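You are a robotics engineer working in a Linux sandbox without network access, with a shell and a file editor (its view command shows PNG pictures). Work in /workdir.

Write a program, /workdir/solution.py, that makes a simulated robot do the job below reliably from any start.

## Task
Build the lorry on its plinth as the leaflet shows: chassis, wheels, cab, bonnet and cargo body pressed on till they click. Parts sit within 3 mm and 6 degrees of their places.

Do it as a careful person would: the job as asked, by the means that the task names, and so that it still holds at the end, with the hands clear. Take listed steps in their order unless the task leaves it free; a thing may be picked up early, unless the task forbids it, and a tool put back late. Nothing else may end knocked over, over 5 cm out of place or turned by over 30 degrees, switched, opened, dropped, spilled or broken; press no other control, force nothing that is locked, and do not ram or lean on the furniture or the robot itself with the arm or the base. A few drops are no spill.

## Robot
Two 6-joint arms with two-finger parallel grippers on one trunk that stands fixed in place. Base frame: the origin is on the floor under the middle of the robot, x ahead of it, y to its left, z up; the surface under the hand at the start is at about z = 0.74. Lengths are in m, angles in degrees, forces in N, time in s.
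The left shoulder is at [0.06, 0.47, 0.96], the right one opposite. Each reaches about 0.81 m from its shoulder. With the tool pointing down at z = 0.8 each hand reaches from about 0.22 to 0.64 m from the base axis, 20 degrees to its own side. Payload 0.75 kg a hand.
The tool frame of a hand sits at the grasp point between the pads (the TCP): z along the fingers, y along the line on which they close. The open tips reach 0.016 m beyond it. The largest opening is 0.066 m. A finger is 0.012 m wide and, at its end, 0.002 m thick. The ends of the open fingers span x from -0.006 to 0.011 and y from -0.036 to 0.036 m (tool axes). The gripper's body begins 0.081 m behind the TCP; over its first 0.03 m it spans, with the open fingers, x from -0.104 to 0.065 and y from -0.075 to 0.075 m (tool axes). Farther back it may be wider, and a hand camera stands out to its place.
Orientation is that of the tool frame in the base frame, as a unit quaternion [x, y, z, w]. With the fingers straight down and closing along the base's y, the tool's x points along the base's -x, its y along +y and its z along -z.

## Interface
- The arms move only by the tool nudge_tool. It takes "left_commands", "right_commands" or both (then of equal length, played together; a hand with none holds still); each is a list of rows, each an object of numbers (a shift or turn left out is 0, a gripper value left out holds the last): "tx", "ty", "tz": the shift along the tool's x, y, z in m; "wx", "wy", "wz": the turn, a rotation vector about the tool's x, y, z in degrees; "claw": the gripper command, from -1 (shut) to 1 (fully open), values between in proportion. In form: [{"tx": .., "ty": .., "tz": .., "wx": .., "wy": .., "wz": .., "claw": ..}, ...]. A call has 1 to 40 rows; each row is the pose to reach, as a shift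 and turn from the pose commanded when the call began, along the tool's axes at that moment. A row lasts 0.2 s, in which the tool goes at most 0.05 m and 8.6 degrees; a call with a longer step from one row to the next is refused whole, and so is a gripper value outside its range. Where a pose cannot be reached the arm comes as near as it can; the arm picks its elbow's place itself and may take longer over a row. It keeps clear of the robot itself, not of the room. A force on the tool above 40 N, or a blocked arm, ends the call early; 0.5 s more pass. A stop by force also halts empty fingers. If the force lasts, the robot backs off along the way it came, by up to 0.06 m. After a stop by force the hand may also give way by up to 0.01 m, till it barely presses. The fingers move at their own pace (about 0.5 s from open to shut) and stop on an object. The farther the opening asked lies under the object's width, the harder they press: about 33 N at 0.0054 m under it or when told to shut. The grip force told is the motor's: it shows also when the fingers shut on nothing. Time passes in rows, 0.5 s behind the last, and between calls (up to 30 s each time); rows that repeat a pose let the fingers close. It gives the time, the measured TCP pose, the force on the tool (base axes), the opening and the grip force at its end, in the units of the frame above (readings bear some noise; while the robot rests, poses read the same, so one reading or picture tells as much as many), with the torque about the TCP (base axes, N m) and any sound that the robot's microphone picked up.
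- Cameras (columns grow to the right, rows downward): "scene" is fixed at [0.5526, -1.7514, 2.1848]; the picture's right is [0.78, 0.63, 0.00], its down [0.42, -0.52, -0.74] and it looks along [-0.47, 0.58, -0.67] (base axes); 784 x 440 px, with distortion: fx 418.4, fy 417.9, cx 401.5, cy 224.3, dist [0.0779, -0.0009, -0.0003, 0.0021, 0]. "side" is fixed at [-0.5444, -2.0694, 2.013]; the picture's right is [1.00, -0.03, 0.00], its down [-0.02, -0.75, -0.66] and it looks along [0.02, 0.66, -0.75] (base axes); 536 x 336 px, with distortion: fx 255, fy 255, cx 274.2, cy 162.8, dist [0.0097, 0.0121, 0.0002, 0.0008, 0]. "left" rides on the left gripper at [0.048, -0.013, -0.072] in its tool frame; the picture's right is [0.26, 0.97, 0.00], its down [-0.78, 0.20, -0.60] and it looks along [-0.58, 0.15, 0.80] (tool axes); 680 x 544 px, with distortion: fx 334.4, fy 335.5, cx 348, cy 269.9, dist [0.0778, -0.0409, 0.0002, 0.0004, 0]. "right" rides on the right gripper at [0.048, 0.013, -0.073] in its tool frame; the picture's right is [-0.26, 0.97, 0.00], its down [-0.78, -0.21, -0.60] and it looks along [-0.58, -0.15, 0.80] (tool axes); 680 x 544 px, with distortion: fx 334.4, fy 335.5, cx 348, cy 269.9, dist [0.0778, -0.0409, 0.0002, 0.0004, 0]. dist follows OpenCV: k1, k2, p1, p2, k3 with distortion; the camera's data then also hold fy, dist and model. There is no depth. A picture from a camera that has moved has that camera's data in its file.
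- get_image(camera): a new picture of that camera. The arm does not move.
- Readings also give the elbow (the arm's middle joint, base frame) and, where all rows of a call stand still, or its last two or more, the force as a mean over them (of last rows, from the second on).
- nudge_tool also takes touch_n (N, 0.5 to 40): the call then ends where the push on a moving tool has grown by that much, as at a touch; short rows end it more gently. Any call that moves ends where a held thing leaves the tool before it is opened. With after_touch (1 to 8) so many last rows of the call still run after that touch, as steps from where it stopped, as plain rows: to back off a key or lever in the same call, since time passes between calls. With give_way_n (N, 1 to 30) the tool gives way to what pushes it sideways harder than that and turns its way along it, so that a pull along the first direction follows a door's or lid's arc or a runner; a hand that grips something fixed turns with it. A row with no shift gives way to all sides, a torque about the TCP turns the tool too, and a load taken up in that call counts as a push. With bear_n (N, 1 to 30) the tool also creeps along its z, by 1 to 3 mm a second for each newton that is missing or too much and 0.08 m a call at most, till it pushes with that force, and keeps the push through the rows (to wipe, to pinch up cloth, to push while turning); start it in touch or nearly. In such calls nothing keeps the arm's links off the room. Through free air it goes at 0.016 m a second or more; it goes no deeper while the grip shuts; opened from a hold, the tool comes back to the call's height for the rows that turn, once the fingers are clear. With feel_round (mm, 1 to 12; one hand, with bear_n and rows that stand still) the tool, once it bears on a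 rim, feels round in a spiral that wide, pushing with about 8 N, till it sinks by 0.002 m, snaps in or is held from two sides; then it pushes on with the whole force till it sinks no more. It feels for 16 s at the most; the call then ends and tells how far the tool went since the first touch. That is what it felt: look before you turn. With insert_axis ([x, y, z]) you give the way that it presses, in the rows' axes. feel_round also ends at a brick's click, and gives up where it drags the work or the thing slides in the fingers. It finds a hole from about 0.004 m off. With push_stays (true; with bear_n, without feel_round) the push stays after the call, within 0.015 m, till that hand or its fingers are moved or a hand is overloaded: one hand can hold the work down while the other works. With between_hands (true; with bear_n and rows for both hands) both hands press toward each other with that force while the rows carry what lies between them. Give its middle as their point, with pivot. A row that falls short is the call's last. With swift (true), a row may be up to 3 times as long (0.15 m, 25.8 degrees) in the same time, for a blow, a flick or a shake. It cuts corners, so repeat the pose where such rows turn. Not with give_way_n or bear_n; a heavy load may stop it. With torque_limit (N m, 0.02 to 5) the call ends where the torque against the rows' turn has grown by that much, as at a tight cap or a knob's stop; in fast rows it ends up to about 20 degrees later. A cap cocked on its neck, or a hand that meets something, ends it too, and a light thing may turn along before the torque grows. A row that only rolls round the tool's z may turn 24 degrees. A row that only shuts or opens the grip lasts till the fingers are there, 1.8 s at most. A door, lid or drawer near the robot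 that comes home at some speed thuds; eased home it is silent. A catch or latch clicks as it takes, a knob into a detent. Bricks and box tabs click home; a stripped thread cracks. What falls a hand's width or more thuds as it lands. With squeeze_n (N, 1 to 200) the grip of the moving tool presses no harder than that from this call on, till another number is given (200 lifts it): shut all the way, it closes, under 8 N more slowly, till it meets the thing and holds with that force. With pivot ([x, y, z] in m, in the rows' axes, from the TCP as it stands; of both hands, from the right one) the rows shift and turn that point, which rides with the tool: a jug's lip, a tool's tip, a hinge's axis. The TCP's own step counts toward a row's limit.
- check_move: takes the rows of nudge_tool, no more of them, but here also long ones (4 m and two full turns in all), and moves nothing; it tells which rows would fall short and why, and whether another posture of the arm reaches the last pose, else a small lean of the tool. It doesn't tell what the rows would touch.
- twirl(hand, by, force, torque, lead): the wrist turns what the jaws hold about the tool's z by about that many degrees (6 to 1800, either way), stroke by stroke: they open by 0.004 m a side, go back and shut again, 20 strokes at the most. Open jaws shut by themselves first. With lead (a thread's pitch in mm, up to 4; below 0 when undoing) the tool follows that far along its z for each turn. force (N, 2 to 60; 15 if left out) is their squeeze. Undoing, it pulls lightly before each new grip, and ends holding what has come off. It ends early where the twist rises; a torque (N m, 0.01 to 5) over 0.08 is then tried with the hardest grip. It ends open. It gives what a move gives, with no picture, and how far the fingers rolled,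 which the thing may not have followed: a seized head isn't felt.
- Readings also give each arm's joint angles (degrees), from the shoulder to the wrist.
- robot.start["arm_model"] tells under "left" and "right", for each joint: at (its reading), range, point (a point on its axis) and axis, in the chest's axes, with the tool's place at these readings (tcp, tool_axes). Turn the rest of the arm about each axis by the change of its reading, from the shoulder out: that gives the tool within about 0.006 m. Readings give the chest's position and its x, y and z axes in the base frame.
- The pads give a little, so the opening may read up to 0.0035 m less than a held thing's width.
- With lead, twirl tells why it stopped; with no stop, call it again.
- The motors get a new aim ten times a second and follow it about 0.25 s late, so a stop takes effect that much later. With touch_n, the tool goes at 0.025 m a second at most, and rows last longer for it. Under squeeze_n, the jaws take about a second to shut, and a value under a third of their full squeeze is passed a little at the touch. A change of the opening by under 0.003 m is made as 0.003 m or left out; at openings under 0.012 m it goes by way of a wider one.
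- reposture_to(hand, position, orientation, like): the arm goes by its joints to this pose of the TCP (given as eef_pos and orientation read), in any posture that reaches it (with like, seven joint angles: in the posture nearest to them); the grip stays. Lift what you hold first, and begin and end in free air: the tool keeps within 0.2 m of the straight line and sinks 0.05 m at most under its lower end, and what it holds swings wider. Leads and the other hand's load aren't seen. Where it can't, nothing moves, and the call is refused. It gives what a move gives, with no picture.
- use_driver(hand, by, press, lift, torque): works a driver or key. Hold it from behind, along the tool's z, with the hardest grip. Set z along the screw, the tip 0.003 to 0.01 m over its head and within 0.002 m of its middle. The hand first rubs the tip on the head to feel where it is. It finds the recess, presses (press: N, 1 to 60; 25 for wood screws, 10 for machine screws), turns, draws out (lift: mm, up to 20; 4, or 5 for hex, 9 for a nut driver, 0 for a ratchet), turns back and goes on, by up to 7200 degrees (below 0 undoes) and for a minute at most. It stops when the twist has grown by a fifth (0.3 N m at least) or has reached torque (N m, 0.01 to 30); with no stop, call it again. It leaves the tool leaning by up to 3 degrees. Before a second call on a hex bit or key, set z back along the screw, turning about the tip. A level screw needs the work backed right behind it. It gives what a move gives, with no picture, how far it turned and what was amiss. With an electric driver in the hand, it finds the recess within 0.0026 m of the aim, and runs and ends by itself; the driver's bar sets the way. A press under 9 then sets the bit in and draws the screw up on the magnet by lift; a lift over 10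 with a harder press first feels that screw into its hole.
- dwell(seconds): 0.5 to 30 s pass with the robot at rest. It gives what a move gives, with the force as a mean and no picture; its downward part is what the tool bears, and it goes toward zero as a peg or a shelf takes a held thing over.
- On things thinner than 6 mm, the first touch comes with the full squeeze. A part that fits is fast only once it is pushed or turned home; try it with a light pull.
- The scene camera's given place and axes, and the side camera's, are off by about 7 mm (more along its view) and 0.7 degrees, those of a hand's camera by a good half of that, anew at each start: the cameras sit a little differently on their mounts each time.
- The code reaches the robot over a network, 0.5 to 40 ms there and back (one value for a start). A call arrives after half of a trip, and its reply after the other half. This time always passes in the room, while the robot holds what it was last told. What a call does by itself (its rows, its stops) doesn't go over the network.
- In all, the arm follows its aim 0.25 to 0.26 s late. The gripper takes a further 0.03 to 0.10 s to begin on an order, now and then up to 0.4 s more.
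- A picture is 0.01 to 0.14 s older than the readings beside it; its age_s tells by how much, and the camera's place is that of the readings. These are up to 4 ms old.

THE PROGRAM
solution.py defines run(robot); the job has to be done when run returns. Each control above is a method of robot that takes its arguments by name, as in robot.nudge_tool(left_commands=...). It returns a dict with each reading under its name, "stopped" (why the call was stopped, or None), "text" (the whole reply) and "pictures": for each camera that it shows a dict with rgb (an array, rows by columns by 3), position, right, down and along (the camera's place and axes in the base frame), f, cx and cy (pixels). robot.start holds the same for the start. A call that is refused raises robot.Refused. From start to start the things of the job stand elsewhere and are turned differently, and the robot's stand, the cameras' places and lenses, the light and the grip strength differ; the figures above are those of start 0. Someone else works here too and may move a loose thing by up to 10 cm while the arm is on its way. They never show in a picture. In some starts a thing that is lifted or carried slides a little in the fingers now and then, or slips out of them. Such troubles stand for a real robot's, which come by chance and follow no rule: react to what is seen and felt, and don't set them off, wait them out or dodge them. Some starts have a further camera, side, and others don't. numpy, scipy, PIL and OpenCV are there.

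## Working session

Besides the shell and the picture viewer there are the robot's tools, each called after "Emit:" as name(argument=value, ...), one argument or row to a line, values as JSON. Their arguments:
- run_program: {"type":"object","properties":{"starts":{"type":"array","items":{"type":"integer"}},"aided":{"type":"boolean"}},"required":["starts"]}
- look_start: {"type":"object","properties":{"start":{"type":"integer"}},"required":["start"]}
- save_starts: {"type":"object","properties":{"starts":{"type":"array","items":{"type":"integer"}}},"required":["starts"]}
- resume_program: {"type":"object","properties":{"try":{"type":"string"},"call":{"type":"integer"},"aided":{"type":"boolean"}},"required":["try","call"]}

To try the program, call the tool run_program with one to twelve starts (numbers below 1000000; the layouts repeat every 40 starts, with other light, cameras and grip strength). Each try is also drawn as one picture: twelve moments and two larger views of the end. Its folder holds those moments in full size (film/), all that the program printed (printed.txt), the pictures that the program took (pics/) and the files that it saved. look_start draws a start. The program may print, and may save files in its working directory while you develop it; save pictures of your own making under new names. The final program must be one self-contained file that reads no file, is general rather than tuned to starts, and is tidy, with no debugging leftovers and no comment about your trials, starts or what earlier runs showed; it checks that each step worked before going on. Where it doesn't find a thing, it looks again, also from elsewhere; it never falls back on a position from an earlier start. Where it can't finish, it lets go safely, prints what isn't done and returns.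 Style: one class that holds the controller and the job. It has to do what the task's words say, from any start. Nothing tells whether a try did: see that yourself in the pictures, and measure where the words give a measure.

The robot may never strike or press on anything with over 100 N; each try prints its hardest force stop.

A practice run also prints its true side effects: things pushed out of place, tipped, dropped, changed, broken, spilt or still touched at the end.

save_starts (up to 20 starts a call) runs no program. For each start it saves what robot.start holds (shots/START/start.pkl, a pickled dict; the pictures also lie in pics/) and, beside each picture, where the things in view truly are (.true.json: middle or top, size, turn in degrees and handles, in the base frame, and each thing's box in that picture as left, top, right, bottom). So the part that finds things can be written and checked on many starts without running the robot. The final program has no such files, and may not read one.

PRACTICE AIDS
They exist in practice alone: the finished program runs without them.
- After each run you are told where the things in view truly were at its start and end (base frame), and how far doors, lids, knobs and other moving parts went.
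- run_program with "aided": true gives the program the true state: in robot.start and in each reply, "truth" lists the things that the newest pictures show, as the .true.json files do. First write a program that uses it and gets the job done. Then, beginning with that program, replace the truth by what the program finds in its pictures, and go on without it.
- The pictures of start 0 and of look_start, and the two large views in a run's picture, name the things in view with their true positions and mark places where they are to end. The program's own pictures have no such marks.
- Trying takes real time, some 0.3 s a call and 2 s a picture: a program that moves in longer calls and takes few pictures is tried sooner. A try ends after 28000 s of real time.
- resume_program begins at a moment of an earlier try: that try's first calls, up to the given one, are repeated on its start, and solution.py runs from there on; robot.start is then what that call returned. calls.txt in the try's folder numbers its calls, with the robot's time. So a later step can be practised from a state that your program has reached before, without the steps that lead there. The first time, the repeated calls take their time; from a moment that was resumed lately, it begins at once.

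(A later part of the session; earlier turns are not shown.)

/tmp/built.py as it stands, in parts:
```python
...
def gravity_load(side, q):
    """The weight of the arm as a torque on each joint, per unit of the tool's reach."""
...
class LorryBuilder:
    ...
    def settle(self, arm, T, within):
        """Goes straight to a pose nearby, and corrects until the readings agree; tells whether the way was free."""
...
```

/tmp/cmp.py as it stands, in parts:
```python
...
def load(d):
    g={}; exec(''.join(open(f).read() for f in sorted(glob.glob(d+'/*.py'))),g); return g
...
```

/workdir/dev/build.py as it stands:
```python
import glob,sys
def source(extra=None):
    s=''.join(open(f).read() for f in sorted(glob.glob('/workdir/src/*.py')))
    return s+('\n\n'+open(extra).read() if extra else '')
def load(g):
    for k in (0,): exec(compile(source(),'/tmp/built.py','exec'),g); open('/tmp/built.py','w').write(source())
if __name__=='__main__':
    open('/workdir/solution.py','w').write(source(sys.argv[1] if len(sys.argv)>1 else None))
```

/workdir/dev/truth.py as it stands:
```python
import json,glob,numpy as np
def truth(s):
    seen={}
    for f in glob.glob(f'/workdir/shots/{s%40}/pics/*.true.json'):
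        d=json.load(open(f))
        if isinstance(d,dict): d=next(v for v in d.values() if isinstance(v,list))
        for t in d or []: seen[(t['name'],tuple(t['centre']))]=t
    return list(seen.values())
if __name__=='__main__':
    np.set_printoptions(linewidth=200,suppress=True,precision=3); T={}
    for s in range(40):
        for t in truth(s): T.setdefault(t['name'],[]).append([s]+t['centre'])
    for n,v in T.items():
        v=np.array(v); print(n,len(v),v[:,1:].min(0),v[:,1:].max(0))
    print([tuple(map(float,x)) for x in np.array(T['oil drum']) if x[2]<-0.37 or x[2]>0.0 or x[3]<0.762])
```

```bash
cd /workdir; cat > /tmp/an2.py <<'EOF'
from replay import *
import sys
np.set_printoptions(precision=2, suppress=True, linewidth=220)
recs=[]
for s in sys.argv[1:]:
    f=open(f'/tmp/re_030_start{s}/settle.pkl','rb')
    while True:
        try: r=pickle.load(f)
        except Exception: break
        r['s']=s; recs.append(r)
rows=[]
for r in recs:
    side=1 if r['arm']=='left' else -1
    for k in range(1,len(r['q'])):
        q0,q1,lag,g=r['q'][k-1],r['q'][k],r['lag'][k-1],r['goal']
        sag = np.array([[0, 0.85, 0.2, 0.2, 0.2, 0], [0, 0.3, 0.2, 0.2, 0.2, 0]]) * gravity_load(side, g)
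        fall,rise=lag-sag
        if k>1: rows.append((r['s'],r['n'],r['arm'],g-q0,q1-q0,fall,rise,r['cmd'][k]-q1,g,r['cmd'][k-1]-q0))
for s,n,a,want,got,fall,rise,lead,g,l0 in rows:
    if abs(want[2])<0.12: print(s,n,a[0],'want',want[1:5],'got',got[1:5],'band1 %.2f %.2f band2 %.2f %.2f'%(fall[1],rise[1],fall[2],rise[2]),'lead0',l0[1:3],'lead',lead[1:3],'q',g[1:3].round())
EOF
dev/py /tmp/an2.py 41 59 | tail -150
```

```text
41 66 l want [-0.16 -0.    0.22 -0.11] got [-0.04 -0.05  0.2  -0.  ] band1 -2.35 -0.08 band2 -0.78 0.21 lead0 [-1.35 -0.29] lead [-1.33 -0.24] q [31. 98.]
41 146 l want [ 0.31 -0.07  0.01 -0.48] got [ 0.22  0.02 -0.09 -0.46] band1 -2.62 0.05 band2 -0.96 0.19 lead0 [-1.02 -0.45] lead [-1.19 -0.47] q [39. 85.]
41 182 r want [-0.06 -0.01  0.27 -0.12] got [-0.02 -0.01  0.    0.02] band1 -2.39 -0.16 band2 -0.68 0.19 lead0 [-1.33 -0.25] lead [-1.32 -0.23] q [40. 89.]
41 186 r want [ 0.24 -0.02  0.07  0.12] got [ 0.22 -0.03 -0.23  0.28] band1 -2.39 -0.09 band2 -0.68 0.19 lead0 [-1.04 -0.26] lead [-1.23 -0.22] q [41. 89.]
41 214 l want [ 0.01 -0.   -0.15 -0.02] got [-0.03 -0.    0.03 -0.07] band1 -2.48 0.12 band2 -0.95 -0.10 lead0 [-1.16 -0.53] lead [-1.12 -0.53] q [ 30. 105.]
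41 229 l want [-0.13  0.11  0.05  0.07] got [-0.02  0.15  0.03 -0.16] band1 -2.79 -0.12 band2 -0.92 -0.05 lead0 [-1.56 -0.39] lead [-1.56 -0.53] q [49. 66.]
41 229 l want [-0.11 -0.04  0.02  0.23] got [ 0.01 -0.24 -0.11  0.29] band1 -2.82 -0.12 band2 -0.92 -0.06 lead0 [-1.56 -0.53] lead [-1.59 -0.3 ] q [49. 66.]
41 274 r want [-0.02  0.11  0.09  0.17] got [-0.01 -0.05  0.27  0.21] band1 -2.57 -0.25 band2 -0.68 0.19 lead0 [-1.43 -0.15] lead [-1.42 -0.09] q [47. 69.]
41 356 l want [ 0.13 -0.1   0.04 -0.14] got [ 0.55 -0.58 -0.15  0.08] band1 -2.79 -0.00 band2 -0.92 -0.17 lead0 [-1.29 -0.64] lead [-1.82 -0.08] q [49. 64.]
41 387 l want [-0.07 -0.05 -0.06 -0.07] got [-0.03 -0.63  0.24  0.18] band1 -2.83 0.01 band2 -0.95 -0.10 lead0 [-1.47 -0.57] lead [-1.46  0.06] q [43. 79.]
41 430 r want [-0.18  0.02 -0.39  0.01] got [-0.04  0.12 -0.51 -0.3 ] band1 -2.63 -0.19 band2 -1.09 -0.09 lead0 [-1.56 -0.57] lead [-1.55 -0.68] q [51. 68.]
41 430 r want [-0.14 -0.1   0.13  0.31] got [-0.   -0.08  0.42  0.38] band1 -2.67 -0.19 band2 -1.09 -0.09 lead0 [-1.55 -0.68] lead [-1.57 -0.6 ] q [51. 68.]
41 430 r want [-0.14 -0.02 -0.29 -0.08] got [-0.04  0.27 -0.49 -0.65] band1 -2.71 -0.19 band2 -1.09 -0.09 lead0 [-1.57 -0.6 ] lead [-1.55 -0.87] q [51. 68.]
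41 469 l want [ 0.39 -0.11  0.01 -0.21] got [ 0.22  0.01 -0.15 -0.57] band1 -2.35 -0.00 band2 -0.71 -0.02 lead0 [-0.85 -0.46] lead [-1.03 -0.47] q [ 26. 103.]
41 469 l want [ 0.16 -0.12  0.16  0.36] got [0.   0.02 0.21 0.15] band1 -2.35 0.04 band2 -0.71 -0.02 lead0 [-1.03 -0.47] lead [-1.01 -0.49] q [ 26. 103.]
41 499 l want [-0.01  0.03  0.22  0.01] got [-0.03  0.06  0.37 -0.12] band1 -2.11 0.15 band2 -0.71 0.23 lead0 [-0.99 -0.22] lead [-0.96 -0.27] q [ 13. 127.]
41 499 l want [ 0.02 -0.03 -0.16  0.13] got [-0.02  0.01 -0.35  0.34] band1 -2.11 0.15 band2 -0.71 0.23 lead0 [-0.96 -0.27] lead [-0.94 -0.27] q [ 13. 127.]
41 517 l want [-0.26  0.04 -0.06  0.21] got [-0.03 -0.02 -0.16  0.16] band1 -2.35 0.08 band2 -0.73 0.14 lead0 [-1.36 -0.26] lead [-1.37 -0.23] q [29. 90.]
41 517 l want [-0.23  0.06  0.1   0.05] got [-0.   -0.    0.18  0.31] band1 -2.42 0.08 band2 -0.73 0.14 lead0 [-1.37 -0.23] lead [-1.4  -0.23] q [29. 90.]
41 517 l want [-0.23  0.06 -0.08 -0.27] got [-0.02 -0.11 -0.18 -0.08] band1 -2.49 0.08 band2 -0.73 0.14 lead0 [-1.4  -0.23] lead [-1.41 -0.12] q [29. 90.]
41 830 l want [-0.06 -0.04  0.09 -0.33] got [-0.04 -0.17  0.07 -0.31] band1 -2.57 -0.08 band2 -0.90 0.05 lead0 [-1.37 -0.46] lead [-1.35 -0.3 ] q [28. 83.]
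41 867 l want [-0.06  0.09  0.03  0.07] got [-0.01  0.17 -0.01 -0.23] band1 -2.54 -0.10 band2 -0.87 -0.01 lead0 [-1.37 -0.37] lead [-1.37 -0.53] q [30. 86.]
41 1032 l want [ 0.09 -0.09 -0.1  -0.24] got [-0.01  0.    0.04 -0.05] band1 -2.73 -0.08 band2 -1.14 0.13 lead0 [-1.33 -0.59] lead [-1.31 -0.6 ] q [30. 93.]
41 1032 l want [ 0.1  -0.1  -0.14 -0.19] got [ 0.07 -0.14 -0.14 -0.09] band1 -2.73 -0.08 band2 -1.14 0.13 lead0 [-1.31 -0.6 ] lead [-1.38 -0.47] q [30. 93.]
41 1098 l want [-0.2  -0.09  0.17  0.21] got [-0.29 -0.19  0.11 -0.2 ] band1 -2.64 -0.13 band2 -1.14 0.15 lead0 [-1.55 -0.57] lead [-1.29 -0.39] q [26. 91.]
41 1098 l want [0.09 0.1  0.06 0.42] got [ 0.03  0.16 -0.11  0.41] band1 -2.61 -0.13 band2 -1.14 0.15 lead0 [-1.29 -0.39] lead [-1.3  -0.55] q [26. 91.]
41 1122 l want [-0.11 -0.09  0.04 -0.14] got [-0.03 -0.22 -0.02 -0.41] band1 -2.68 -0.02 band2 -1.27 -0.07 lead0 [-1.45 -0.75] lead [-1.44 -0.54] q [44. 69.]
41 1122 l want [-0.04  0.    0.07 -0.24] got [ 0.02 -0.03  0.17 -0.58] band1 -2.71 -0.02 band2 -1.27 -0.07 lead0 [-1.41 -0.66] lead [-1.43 -0.63] q [44. 69.]
41 1151 l want [-0.02 -0.08  0.11 -0.19] got [ 0.03 -0.44  0.12 -0.32] band1 -2.48 0.03 band2 -1.12 0.09 lead0 [-1.24 -0.58] lead [-1.28 -0.15] q [27. 92.]
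41 1171 l want [-0.33  0.11  0.1  -0.2 ] got [-0.01  0.32  0.05 -0.67] band1 -2.55 -0.20 band2 -1.02 0.02 lead0 [-1.66 -0.4 ] lead [-1.7 -0.7] q [44. 69.]
41 1450 r want [-0.07 -0.09 -0.11  0.22] got [ 0.   -0.28  0.05  0.27] band1 -2.83 -0.25 band2 -1.01 0.05 lead0 [-1.6  -0.56] lead [-1.61 -0.3 ] q [56. 57.]
41 1464 r want [-0.16  0.02  0.17 -0.01] got [-0.05  0.63  0.3  -0.28] band1 -2.90 -0.31 band2 -1.02 -0.20 lead0 [-1.74 -0.59] lead [-1.72 -1.22] q [46. 50.]
41 1537 r want [-0.14  0.05  0.   -0.15] got [-0.03  0.61  0.1  -0.61] band1 -2.65 -0.22 band2 -0.81 -0.04 lead0 [-1.55 -0.39] lead [-1.55 -1.  ] q [52. 40.]
41 1615 r want [ 0.06  0.08  0.04 -0.45] got [-0.01 -0.06  0.01 -0.23] band1 -2.31 0.02 band2 -0.97 0.03 lead0 [-1.1  -0.39] lead [-1.08 -0.32] q [36. 98.]
41 1723 r want [-0.27 -0.01  0.14  0.16] got [ 0.01 -0.05  0.15  0.26] band1 -2.59 -0.11 band2 -0.81 -0.02 lead0 [-1.58 -0.43] lead [-1.64 -0.37] q [57. 63.]
41 1723 r want [-0.28  0.04 -0.02 -0.1 ] got [-0.05 -0.01 -0.04 -0.18] band1 -2.68 -0.11 band2 -0.81 -0.02 lead0 [-1.64 -0.37] lead [-1.63 -0.36] q [57. 63.]
41 1723 r want [-0.23  0.06  0.02  0.08] got [-0.04  0.05  0.04 -0.04] band1 -2.75 -0.11 band2 -0.81 -0.02 lead0 [-1.63 -0.36] lead [-1.63 -0.41] q [57. 63.]
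41 1805 r want [ 0.22 -0.    0.22 -0.34] got [ 0.1  -0.04 -0.01 -0.29] band1 -2.21 -0.11 band2 -0.57 0.08 lead0 [-0.97 -0.25] lead [-1.03 -0.21] q [ 32. 108.]
41 1826 r want [-0.36  0.02 -0.18 -0.07] got [-0.05 -0.   -0.24 -0.15] band1 -2.85 -0.18 band2 -0.64 -0.05 lead0 [-1.82 -0.32] lead [-1.82 -0.32] q [44. 53.]
41 1826 r want [-0.31  0.03  0.06  0.08] got [ 0.   -0.05  0.2   0.01] band1 -2.94 -0.18 band2 -0.64 -0.05 lead0 [-1.82 -0.32] lead [-1.87 -0.27] q [44. 53.]
41 1826 r want [-0.31  0.08 -0.14  0.07] got [-0.15  0.12 -0.2  -0.13] band1 -3.03 -0.18 band2 -0.64 -0.05 lead0 [-1.87 -0.27] lead [-1.77 -0.39] q [44. 53.]
41 1927 l want [-0.15  0.12  0.19 -0.01] got [-0.17  0.71  0.19 -0.52] band1 -2.86 -0.04 band2 -1.02 -0.29 lead0 [-1.57 -0.56] lead [-1.42 -1.24] q [51. 51.]
59 131 l want [-0.21  0.06  0.11  0.04] got [-0.   -0.08  0.18  0.26] band1 -2.44 -0.17 band2 -0.76 0.26 lead0 [-1.47 -0.19] lead [-1.5  -0.11] q [37. 90.]
59 200 l want [-0.13  0.02  0.02 -0.13] got [-0.04 -0.07  0.1   0.1 ] band1 -2.26 -0.11 band2 -0.82 0.11 lead0 [-1.29 -0.34] lead [-1.28 -0.28] q [ 24. 116.]
59 221 l want [-0.16 -0.09 -0.14  0.2 ] got [-0.08  0.08  0.    0.18] band1 -2.71 -0.18 band2 -0.86 0.35 lead0 [-1.58 -0.33] lead [-1.53 -0.42] q [46. 71.]
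59 447 r want [-0.31  0.12  0.12  0.22] got [ 0.    0.03 -0.03  0.32] band1 -2.63 -0.43 band2 -0.60 0.33 lead0 [-1.79 -0.03] lead [-1.85 -0.05] q [54. 61.]
59 447 r want [-0.32  0.08  0.14 -0.1 ] got [-0.26  0.62 -0.16 -0.71] band1 -2.72 -0.43 band2 -0.60 0.35 lead0 [-1.85 -0.05] lead [-1.64 -0.65] q [54. 61.]
59 550 l want [ 0.14  0.08 -0.21  0.2 ] got [ 0.07  0.14 -0.39  0.04] band1 -2.38 -0.31 band2 -0.66 0.30 lead0 [-1.23 -0.11] lead [-1.28 -0.24] q [ 28. 100.]
59 655 l want [-0.14 -0.03  0.02 -0.2 ] got [-0.01 -0.06  0.04 -0.16] band1 -2.21 -0.13 band2 -0.51 0.05 lead0 [-1.29 -0.25] lead [-1.29 -0.19] q [29. 92.]
59 863 l want [-0.13 -0.1   0.    0.21] got [-0.28 -0.16  0.16  0.28] band1 -2.60 -0.43 band2 -0.71 0.34 lead0 [-1.62 -0.27] lead [-1.36 -0.13] q [32. 94.]
59 963 l want [-0.25  0.03  0.05  0.2 ] got [-0.1  -0.01  0.16  0.21] band1 -2.54 -0.29 band2 -0.57 0.21 lead0 [-1.63 -0.15] lead [-1.57 -0.14] q [35. 98.]
59 983 l want [-0.14 -0.03 -0.09 -0.08] got [-0.17  0.01 -0.34 -0.02] band1 -2.55 -0.13 band2 -0.79 0.26 lead0 [-1.46 -0.28] lead [-1.31 -0.29] q [20. 96.]
59 1052 l want [ 0.08  0.01  0.18 -0.15] got [ 0.01 -0.08  0.2   0.1 ] band1 -2.55 -0.15 band2 -0.75 0.29 lead0 [-1.27 -0.22] lead [-1.28 -0.14] q [26. 99.]
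59 1052 l want [ 0.07  0.08 -0.02 -0.24] got [ 0.01 -0.07  0.09  0.16] band1 -2.55 -0.15 band2 -0.75 0.29 lead0 [-1.28 -0.14] lead [-1.28 -0.07] q [26. 99.]
59 1082 l want [ 0.05 -0.03 -0.1  -0.14] got [ 0.02 -0.03  0.01  0.04] band1 -2.54 -0.15 band2 -0.75 0.32 lead0 [-1.31 -0.24] lead [-1.31 -0.21] q [26. 98.]
59 1082 l want [ 0.03  0.   -0.11 -0.18] got [-0.01  0.03 -0.01 -0.04] band1 -2.54 -0.15 band2 -0.75 0.32 lead0 [-1.31 -0.21] lead [-1.3  -0.23] q [26. 98.]
59 1082 l want [ 0.05 -0.03 -0.09 -0.14] got [-0.01  0.03 -0.06 -0.01] band1 -2.54 -0.15 band2 -0.75 0.32 lead0 [-1.3  -0.23] lead [-1.29 -0.26] q [26. 98.]
59 1089 l want [ 0.04 -0.07  0.14 -0.14] got [ 0.   -0.04  0.1  -0.01] band1 -2.54 -0.15 band2 -0.75 0.32 lead0 [-1.3  -0.28] lead [-1.3  -0.25] q [26. 99.]
59 1089 l want [ 0.04 -0.03  0.04 -0.13] got [-0.    0.02 -0.04  0.01] band1 -2.54 -0.15 band2 -0.75 0.32 lead0 [-1.3  -0.25] lead [-1.3  -0.26] q [26. 99.]
59 1089 l want [ 0.04 -0.05  0.08 -0.14] got [-0.01  0.04 -0.06 -0.07] band1 -2.54 -0.15 band2 -0.75 0.32 lead0 [-1.3  -0.26] lead [-1.29 -0.3 ] q [26. 99.]
59 1118 l want [ 0.06  0.01 -0.29 -0.14] got [-0.01  0.12 -0.22 -0.2 ] band1 -2.52 -0.15 band2 -0.75 0.32 lead0 [-1.29 -0.2 ] lead [-1.26 -0.32] q [26. 99.]
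59 1118 l want [ 0.07 -0.11 -0.07  0.05] got [ 0.02 -0.05  0.09  0.22] band1 -2.52 -0.15 band2 -0.75 0.32 lead0 [-1.26 -0.32] lead [-1.28 -0.26] q [26. 99.]
59 1118 l want [ 0.05 -0.05 -0.16 -0.16] got [ 0.   -0.01  0.   -0.04] band1 -2.52 -0.15 band2 -0.76 0.32 lead0 [-1.28 -0.26] lead [-1.29 -0.26] q [26. 99.]
59 1205 l want [-0.15  0.11 -0.08  0.26] got [-0.15  0.22 -0.3  -0.  ] band1 -2.61 -0.33 band2 -0.52 0.39 lead0 [-1.6   0.03] lead [-1.47 -0.17] q [42. 88.]
59 1225 l want [ 0.04 -0.07 -0.33  0.13] got [-0.03 -0.   -0.02 -0.05] band1 -2.56 -0.30 band2 -0.53 0.21 lead0 [-1.4  -0.22] lead [-1.36 -0.22] q [ 20. 100.]
59 1319 l want [ 0.01 -0.   -0.27  0.07] got [-0.    0.01  0.01  0.02] band1 -2.61 -0.31 band2 -0.56 0.22 lead0 [-1.45 -0.17] lead [-1.45 -0.17] q [ 27. 101.]
59 1319 l want [ 0.01 -0.01 -0.27  0.05] got [-0.02  0.01 -0.01 -0.01] band1 -2.61 -0.31 band2 -0.56 0.22 lead0 [-1.45 -0.17] lead [-1.43 -0.18] q [ 27. 101.]
59 1433 l want [-0.06  0.11 -0.08 -0.05] got [-0.01 -0.01 -0.05 -0.01] band1 -2.38 -0.28 band2 -0.66 0.47 lead0 [-1.38  0.  ] lead [-1.38  0.04] q [ 15. 106.]
59 1568 r want [-0.24 -0.05  0.16  0.16] got [ 0.01 -0.11  0.6   0.32] band1 -2.61 -0.49 band2 -0.88 0.23 lead0 [-1.76 -0.38] lead [-1.8  -0.27] q [43. 63.]
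59 1575 r want [-0.16 -0.05 -0.28  0.04] got [-0.02  0.   -0.18  0.01] band1 -2.73 -0.49 band2 -0.88 0.23 lead0 [-1.75 -0.37] lead [-1.75 -0.37] q [43. 63.]
59 1575 r want [-0.14 -0.05 -0.1   0.03] got [-0.04 -0.01  0.07  0.18] band1 -2.77 -0.49 band2 -0.88 0.23 lead0 [-1.75 -0.37] lead [-1.73 -0.36] q [43. 63.]
59 1575 r want [-0.1  -0.04 -0.17 -0.15] got [ 0.03 -0.49 -0.34  0.09] band1 -2.80 -0.49 band2 -0.88 0.23 lead0 [-1.73 -0.36] lead [-1.78  0.13] q [43. 63.]
59 1691 r want [-0.16  0.04  0.01  0.08] got [-0.11  0.54 -0.01 -0.22] band1 -2.93 -0.11 band2 -1.22 -0.02 lead0 [-1.65 -0.59] lead [-1.56 -1.12] q [60. 48.]
59 1733 r want [-0.02 -0.    0.1   0.16] got [-0.03  0.19  0.03  0.03] band1 -2.89 -0.35 band2 -1.01 -0.36 lead0 [-1.64 -0.69] lead [-1.6  -0.89] q [59. 50.]
59 1751 r want [ 0.04 -0.02 -0.01 -0.35] got [ 0.01 -0.36 -0.03  0.06] band1 -2.96 -0.39 band2 -0.89 -0.37 lead0 [-1.65 -0.65] lead [-1.66 -0.28] q [46. 52.]
59 1797 l want [-0.25  0.1  -0.05 -0.18] got [-0.06  0.17 -0.09 -0.29] band1 -2.47 -0.40 band2 -0.62 0.31 lead0 [-1.64 -0.07] lead [-1.63 -0.24] q [32. 99.]
59 1797 l want [-0.19 -0.07  0.03  0.11] got [-0.05 -0.04 -0.22  0.18] band1 -2.53 -0.40 band2 -0.62 0.31 lead0 [-1.63 -0.24] lead [-1.61 -0.2 ] q [32. 99.]
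59 1797 l want [-0.14 -0.03  0.25 -0.07] got [-0.11 -0.04 -0.2   0.1 ] band1 -2.57 -0.40 band2 -0.62 0.31 lead0 [-1.61 -0.2 ] lead [-1.52 -0.16] q [32. 99.]
59 1901 l want [-0.25  0.06 -0.02 -0.04] got [ 0.02 -0.02 -0.09  0.13] band1 -2.74 -0.47 band2 -0.62 0.34 lead0 [-1.82 -0.09] lead [-1.87 -0.06] q [45. 63.]
59 1901 l want [-0.27  0.08  0.07 -0.17] got [-0.05  0.05 -0.01 -0.27] band1 -2.82 -0.47 band2 -0.62 0.34 lead0 [-1.87 -0.06] lead [-1.86 -0.1 ] q [45. 63.]
59 1965 l want [-0.31  0.07  0.14  0.01] got [-0.04 -0.09  0.1   0.27] band1 -2.84 -0.54 band2 -0.66 0.49 lead0 [-1.96 -0.03] lead [-1.96  0.07] q [32. 85.]
59 1965 l want [-0.2   0.    0.06  0.07] got [ 0.01 -0.04  0.02 -0.08] band1 -2.98 -0.54 band2 -0.66 0.49 lead0 [-1.94 -0.08] lead [-1.98 -0.04] q [32. 85.]
59 1972 l want [-0.14 -0.04 -0.04 -0.19] got [-0.08 -0.21 -0.02 -0.25] band1 -3.09 -0.54 band2 -0.66 0.49 lead0 [-1.93 -0.12] lead [-1.87  0.09] q [32. 85.]
59 2015 l want [ 0.3  -0.08 -0.02 -0.13] got [ 0.38 -0.44 -0.08  0.19] band1 -3.00 -0.24 band2 -0.66 0.31 lead0 [-1.36 -0.26] lead [-1.7   0.17] q [40. 73.]
59 2051 r want [-0.31  0.05  0.22  0.47] got [-0.04  0.21 -0.04  0.13] band1 -2.87 -0.26 band2 -0.90 -0.02 lead0 [-1.83 -0.42] lead [-1.84 -0.62] q [63. 31.]
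59 2123 l want [-0.06 -0.09 -0.05  0.38] got [-0.02 -0.34  0.02  0.61] band1 -2.86 -0.38 band2 -0.69 0.39 lead0 [-1.68 -0.22] lead [-1.67  0.1 ] q [28. 87.]
59 2165 r want [-0.02  0.1  -0.51  0.09] got [-0.03  0.46 -0.85  0.09] band1 -2.50 -0.20 band2 -0.81 0.02 lead0 [-1.37 -0.32] lead [-1.34 -0.76] q [45. 79.]
59 2192 r want [-0.28  0.06  0.04  0.38] got [-0.02  0.51  0.35  0.06] band1 -2.63 -0.12 band2 -0.95 -0.28 lead0 [-1.6  -0.57] lead [-1.62 -1.07] q [50. 73.]
```

```bash
cd /workdir; grep -nE "#16(2[0-9]|3[0-9]|6[0-9]|7[0-4]) |13 roof" runs/030_start59/log.txt | cut -c1-220 | head -70
```

```text
793:  look [242, 243] tool [-0.2 -0.1 -0.2] plinth [-0.2  0.1 -0. ] hand [ 0.1 -0.  -0.2  0.3  0.2 -0.2] left:0.72/490 righ:0.59/198 plin:0.60/4807 stee:0.37/366 seat:0.60/613 roof:0.78/107 carg:0.67/202
863:  #1622 nudge_ r n24 [ -0.9 -58.2  11.6] F[ 1.9  0.5 -1. ] w66.1 g0 
865:  #1625 nudge_ r n40 [ 71.3 -87.3  26.1] F[-4.9 -4.4 -0.2] w66.1 g0 
866:  #1626 nudge_ r n29 [ 16.8 -13.5  12.5] F[-4.8 -5.8 -0.1] w66.1 g0 
868: 2147 13 roof: judge roof found True sure True at [577.9 -85.5 756. ] up [ 0.  0. 10.] | 8621(c7997 s0.75 n1021) 7892(c7352 s0.69 n993) 7174(c7119 s0.59 n697) 7167(c7478 s0.70 n566) 
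869: 2147 13 roof: plan right 6.9 regrasp False hands 0 [  0.  -27.9  16.2] [-114.9 -114.9  -22.9]
870:  #1629 nudge_ r n2 [0. 0. 0.] F[-0.4 -0.7  0.1] w66.1 g0 
871:  #1630 nudge_ r n40 [  6.7  79.3 -21.4] F[7.8 4.9 0.6] w66.1 g0 
872:  #1631 nudge_ r n18 [ -3.5 -43.4 110.1] F[ 0.9 -0.4 -0.5] w66.1 g0 
874:  #1634 nudge_ r n4 [ 1.7 -0.3 24. ] F[ 5.1  2.8 -0.8] w66.1 g0 
875:  #1635 nudge_ r n3 [ 0.1  0.  -0.3] F[ 5.9  3.6 -1.7] w66.1 g0 
876: 2168 13 roof: SETBACK RuntimeError('the fingers cannot get at the roof') 
878:  #1637 nudge_ r n10 [ -3.7   1.2 -43.1] F[2.2 1.4 0.2] w66.1 g0 
879:  #1638 nudge_ r n20 [-236.9 -256.8 -325. ] F[-1.7 -0.5  0.4] w66.1 g0 
880:  #1639 nudge_ r n2 [0. 0. 0.] F[-1.4  0.  -0.6] w66.1 g0 
887: 2196 13 roof: judge roof found True sure True at [577.9 -85.5 756. ] up [ 0.  0. 10.] | 8678(c8061 s0.74 n1024) 7940(c7404 s0.68 n999) 7265(c7204 s0.58 n741) 7224(c7528 s0.69 n616) 
888: 2196 13 roof: plan right 7.1 regrasp False hands 0 [ -0.  -21.3  19. ] [-114.9  114.9   22.9]
895: 2215 13 roof: SETBACK RuntimeError('the fingers cannot get at the roof') 
900:  #1660 nudge_ r n21 [-227.1  381.5  175.6] F[-0.3 -1.5  0.4] w66.1 g0 
902:  #1663 nudge_ r n24 [ -1.  -59.4  13.8] F[ 2.5  0.7 -1.3] w66.1 g0 
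904:  #1666 nudge_ r n17 [ 68.  -40.9  31.1] F[4.8 4.8 1.8] w66.1 g0 
906: 2243 13 roof: judge roof found True sure True at [577.9 -85.6 756.1] up [ 0.  0. 10.] | 9034(c8401 s0.73 n1051) 8273(c7721 s0.68 n1019) 7545(c7491 s0.59 n710) 7497(c7837 s0.68 n588) 
907: 2243 13 roof: plan right 7.6 regrasp False hands 0 [  0.  -27.9  16.2] [-114.9 -114.9  -22.9]
908:  #1669 nudge_ r n2 [0. 0. 0.] F[3.  1.4 0. ] w66.1 g0 
909:  #1670 nudge_ r n13 [-62.6  -1.2  63.9] F[-2.9 -1.4  1.4] w66.1 g0 
911:  #1673 nudge_ r n5 [ 1.4 -0.7 24.8] F[ 3.9  2.7 -1.2] w66.1 g0 
912:  #1674 nudge_ r n3 [-0.  -0.   0.1] F[ 6.5  4.1 -0.5] w66.1 g0 
913: 2256 13 roof: SETBACK RuntimeError('the fingers cannot get at the roof') 
925: 2284 13 roof: judge roof found True sure True at [572.2 -85.  756.1] up [ 0.  0. 10.] | 8998(c8362 s0.74 n1035) 8231(c7682 s0.68 n1023) 7469(c7811 s0.67 n593) 7467(c7813 s0.67 n583) 
926: 2284 13 roof: plan right 7.2 regrasp False hands 0 [ -0.  -21.3  19. ] [-114.9  114.9   22.9]
933: 2302 13 roof: SETBACK RuntimeError('the fingers cannot get at the roof') 
945: 2341 13 roof: judge roof found True sure True at [571.1 -84.8 756. ] up [ 0.  0. 10.] | 8808(c8188 s0.75 n985) 8036(c7505 s0.68 n977) 7312(c7638 s0.69 n579) 7307(c7636 s0.68 n578) 
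946: 2341 13 roof: plan right 7.7 regrasp False hands 0 [  0.  -27.9  16.2] [-114.9 -114.9  -22.9]
953: 2364 13 roof: SETBACK RuntimeError('the fingers cannot get at the roof') 
965: 2403 13 roof: judge roof found True sure True at [571.1 -84.8 756. ] up [ 0.  0. 10.] | 9330(c8692 s0.75 n1022) 8525(c7975 s0.68 n1012) 7770(c8128 s0.68 n594) 7757(c8114 s0.68 n605) 
966: 2403 13 roof: plan right 7.8 regrasp False hands 0 [ -0.  -21.3  19. ] [-114.9  114.9   22.9]
988: 2449 13 roof: before [ 0.3 -0.2 11.4] [ 0.   0.  -0.1]
992: 2471 13 roof: crept [-0.2  0.4 -0.2] [ 0.1 -0.3 -0.3]
997: 2477 13 roof: result [ 0.5 -0.5  0.9] score 0.72 click False 
```

```bash
cd /workdir; cat > /tmp/an3.py <<'EOF'
from replay import *
import sys
np.set_printoptions(precision=2, suppress=True, linewidth=220)
calls=pickle.load(open(f'/workdir/runs/{sys.argv[1]}/calls.pkl','rb'))
a,b,h=int(sys.argv[2]),int(sys.argv[3]),sys.argv[4]
for n,name,k,r in calls:
    if a<=n<=b:
        print(n,name,r['time'],r[h+'_joint angles'],r[h+'_eef_pos'],r[h+'_force'],r[h+'_ft_torque'],[l for l in r['text'].splitlines() if not l.startswith(('time','left','right','chest'))])
        rows=k.get(h+'_commands',[])
        if len(rows)<7:
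            for row in rows: print('       ',np.array([row[x]*(1e3 if x[0]=='t' else 1) for x in('tx','ty','tz','wx','wy','wz')]))
EOF
dev/py /tmp/an3.py 030_start59 1669 1677 right; dev/py /tmp/an3.py 030_start41 1463 1470 right
```

```text
1669 nudge_tool 2248.3 [40.8, 60.4, 0.0, 30.0, -6.5, 75.3, 133.4] [0.5582, -0.0687, 0.8613] [3.0, 1.4, 0.0] [-0.01, 0.03, 0.0] []
        [0. 0. 0. 0. 0. 0.]
        [0. 0. 0. 0. 0. 0.]
1670 nudge_tool 2251.6 [28.9, 58.9, 0.0, 44.8, 18.0, 65.1, 110.7] [0.5753, -0.1214, 0.8053] [-2.9, -1.4, 1.4] [0.02, 0.02, 0.02] []
1671 dwell 2252.6 [28.9, 58.9, 0.0, 44.8, 18.0, 65.1, 110.7] [0.5752, -0.1211, 0.8054] [-1.9, -1.2, 0.1] [0.02, 0.0, 0.0] []
1673 nudge_tool 2254.5 [29.8, 62.9, 0.0, 43.0, 17.6, 63.6, 111.4] [0.5724, -0.1139, 0.7731] [3.9, 2.7, -1.2] [0.06, 0.04, -0.01] []
        [-2.56 -2.46 18.21  0.42 -0.65  0.26]
        [-2.89 -3.04 27.55  0.49 -0.82  0.26]
        [-3.22 -3.61 36.89  0.56 -0.99  0.26]
        [-3.22 -3.61 36.89  0.56 -0.99  0.26]
        [ 1.4  -0.68 24.79  0.   -0.5  -0.16]
1674 nudge_tool 2255.7 [29.8, 62.9, 0.0, 43.8, 17.5, 63.3, 111.4] [0.5697, -0.1161, 0.7681] [6.5, 4.1, -0.5] [-0.08, 0.08, -0.02] []
        [-6.52 -4.22 11.98  1.14 -0.76  0.55]
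        [-6.52 -4.22 11.98  1.14 -0.76  0.55]
        [-0.03 -0.03  0.14  0.02 -0.03 -0.  ]
1675 nudge_tool 2256.6 [29.8, 62.9, 0.0, 44.9, 17.6, 62.9, 111.4] [0.5667, -0.1175, 0.7627] [5.5, 2.5, -0.5] [-0.08, 0.04, 0.04] []
        [-3.57 -3.16  4.3   0.41 -0.33  0.23]
        [-7.14 -6.32  8.6   0.83 -0.66  0.47]
1676 nudge_tool 2259.2 [29.9, 58.8, 0.0, 46.6, 17.0, 66.0, 112.8] [0.5611, -0.1211, 0.7945] [0.3, 1.2, -2.3] [0.06, 0.01, -0.03] []
1677 nudge_tool 2263.9 [0.1, -22.5, 0.0, 117.9, 0.0, 80.3, 0.0] [0.3141, -0.4694, 1.0323] [0.5, 0.4, 0.6] [0.02, -0.02, -0.01] []
1465 nudge_tool 2075.6 [56.7, 46.5, 0.0, 49.9, 11.2, 72.7, 144.5] [0.3558, 0.0473, 0.8971] [1.4, 1.8, 0.1] [-0.02, 0.04, -0.02] []
        [-8.44  0.64 18.21  0.36 -1.18  0.12]
        [-11.36   2.55  25.27   0.14  -1.26   0.21]
        [-11.36   2.55  25.27   0.14  -1.26   0.21]
        [-3.82  1.55 10.55 -0.45  0.18  0.03]
1466 nudge_tool 2076.8 [56.5, 46.5, 0.0, 49.2, 11.2, 73.0, 144.7] [0.3583, 0.0481, 0.901] [2.3, 5.1, 0.9] [-0.06, 0.07, 0.02] []
        [  5.55   1.74 -15.29  -0.9    1.28  -0.08]
        [  5.55   1.74 -15.29  -0.9    1.28  -0.08]
        [ 0.26  0.14 -0.64 -0.04  0.05  0.  ]
1467 nudge_tool 2077.9 [56.6, 46.5, 0.0, 49.5, 11.0, 73.0, 144.6] [0.3577, 0.0472, 0.9] [1.8, 2.9, -0.9] [-0.02, -0.01, 0.06] []
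        [  2.82  -1.27 -10.44  -0.56   0.64  -0.41]
        [  2.82  -1.27 -10.44  -0.56   0.64  -0.41]
        [-0.07 -0.08 -0.13  0.   -0.01  0.  ]
1468 nudge_tool 2079.1 [56.6, 46.4, 0.0, 50.1, 11.3, 72.7, 144.5] [0.356, 0.0466, 0.8972] [4.5, 6.6, 1.5] [0.01, -0.02, 0.06] []
        [  4.88  -0.94 -12.54  -0.46   1.19  -0.19]
        [  4.88  -0.94 -12.54  -0.46   1.19  -0.19]
        [ 0.08 -0.01 -0.22 -0.01  0.02 -0.  ]
1469 dwell 2080.1 [56.6, 46.4, 0.0, 50.2, 11.3, 72.6, 144.5] [0.356, 0.0466, 0.8972] [4.6, 6.5, 1.1] [0.01, 0.02, 0.05] []
```

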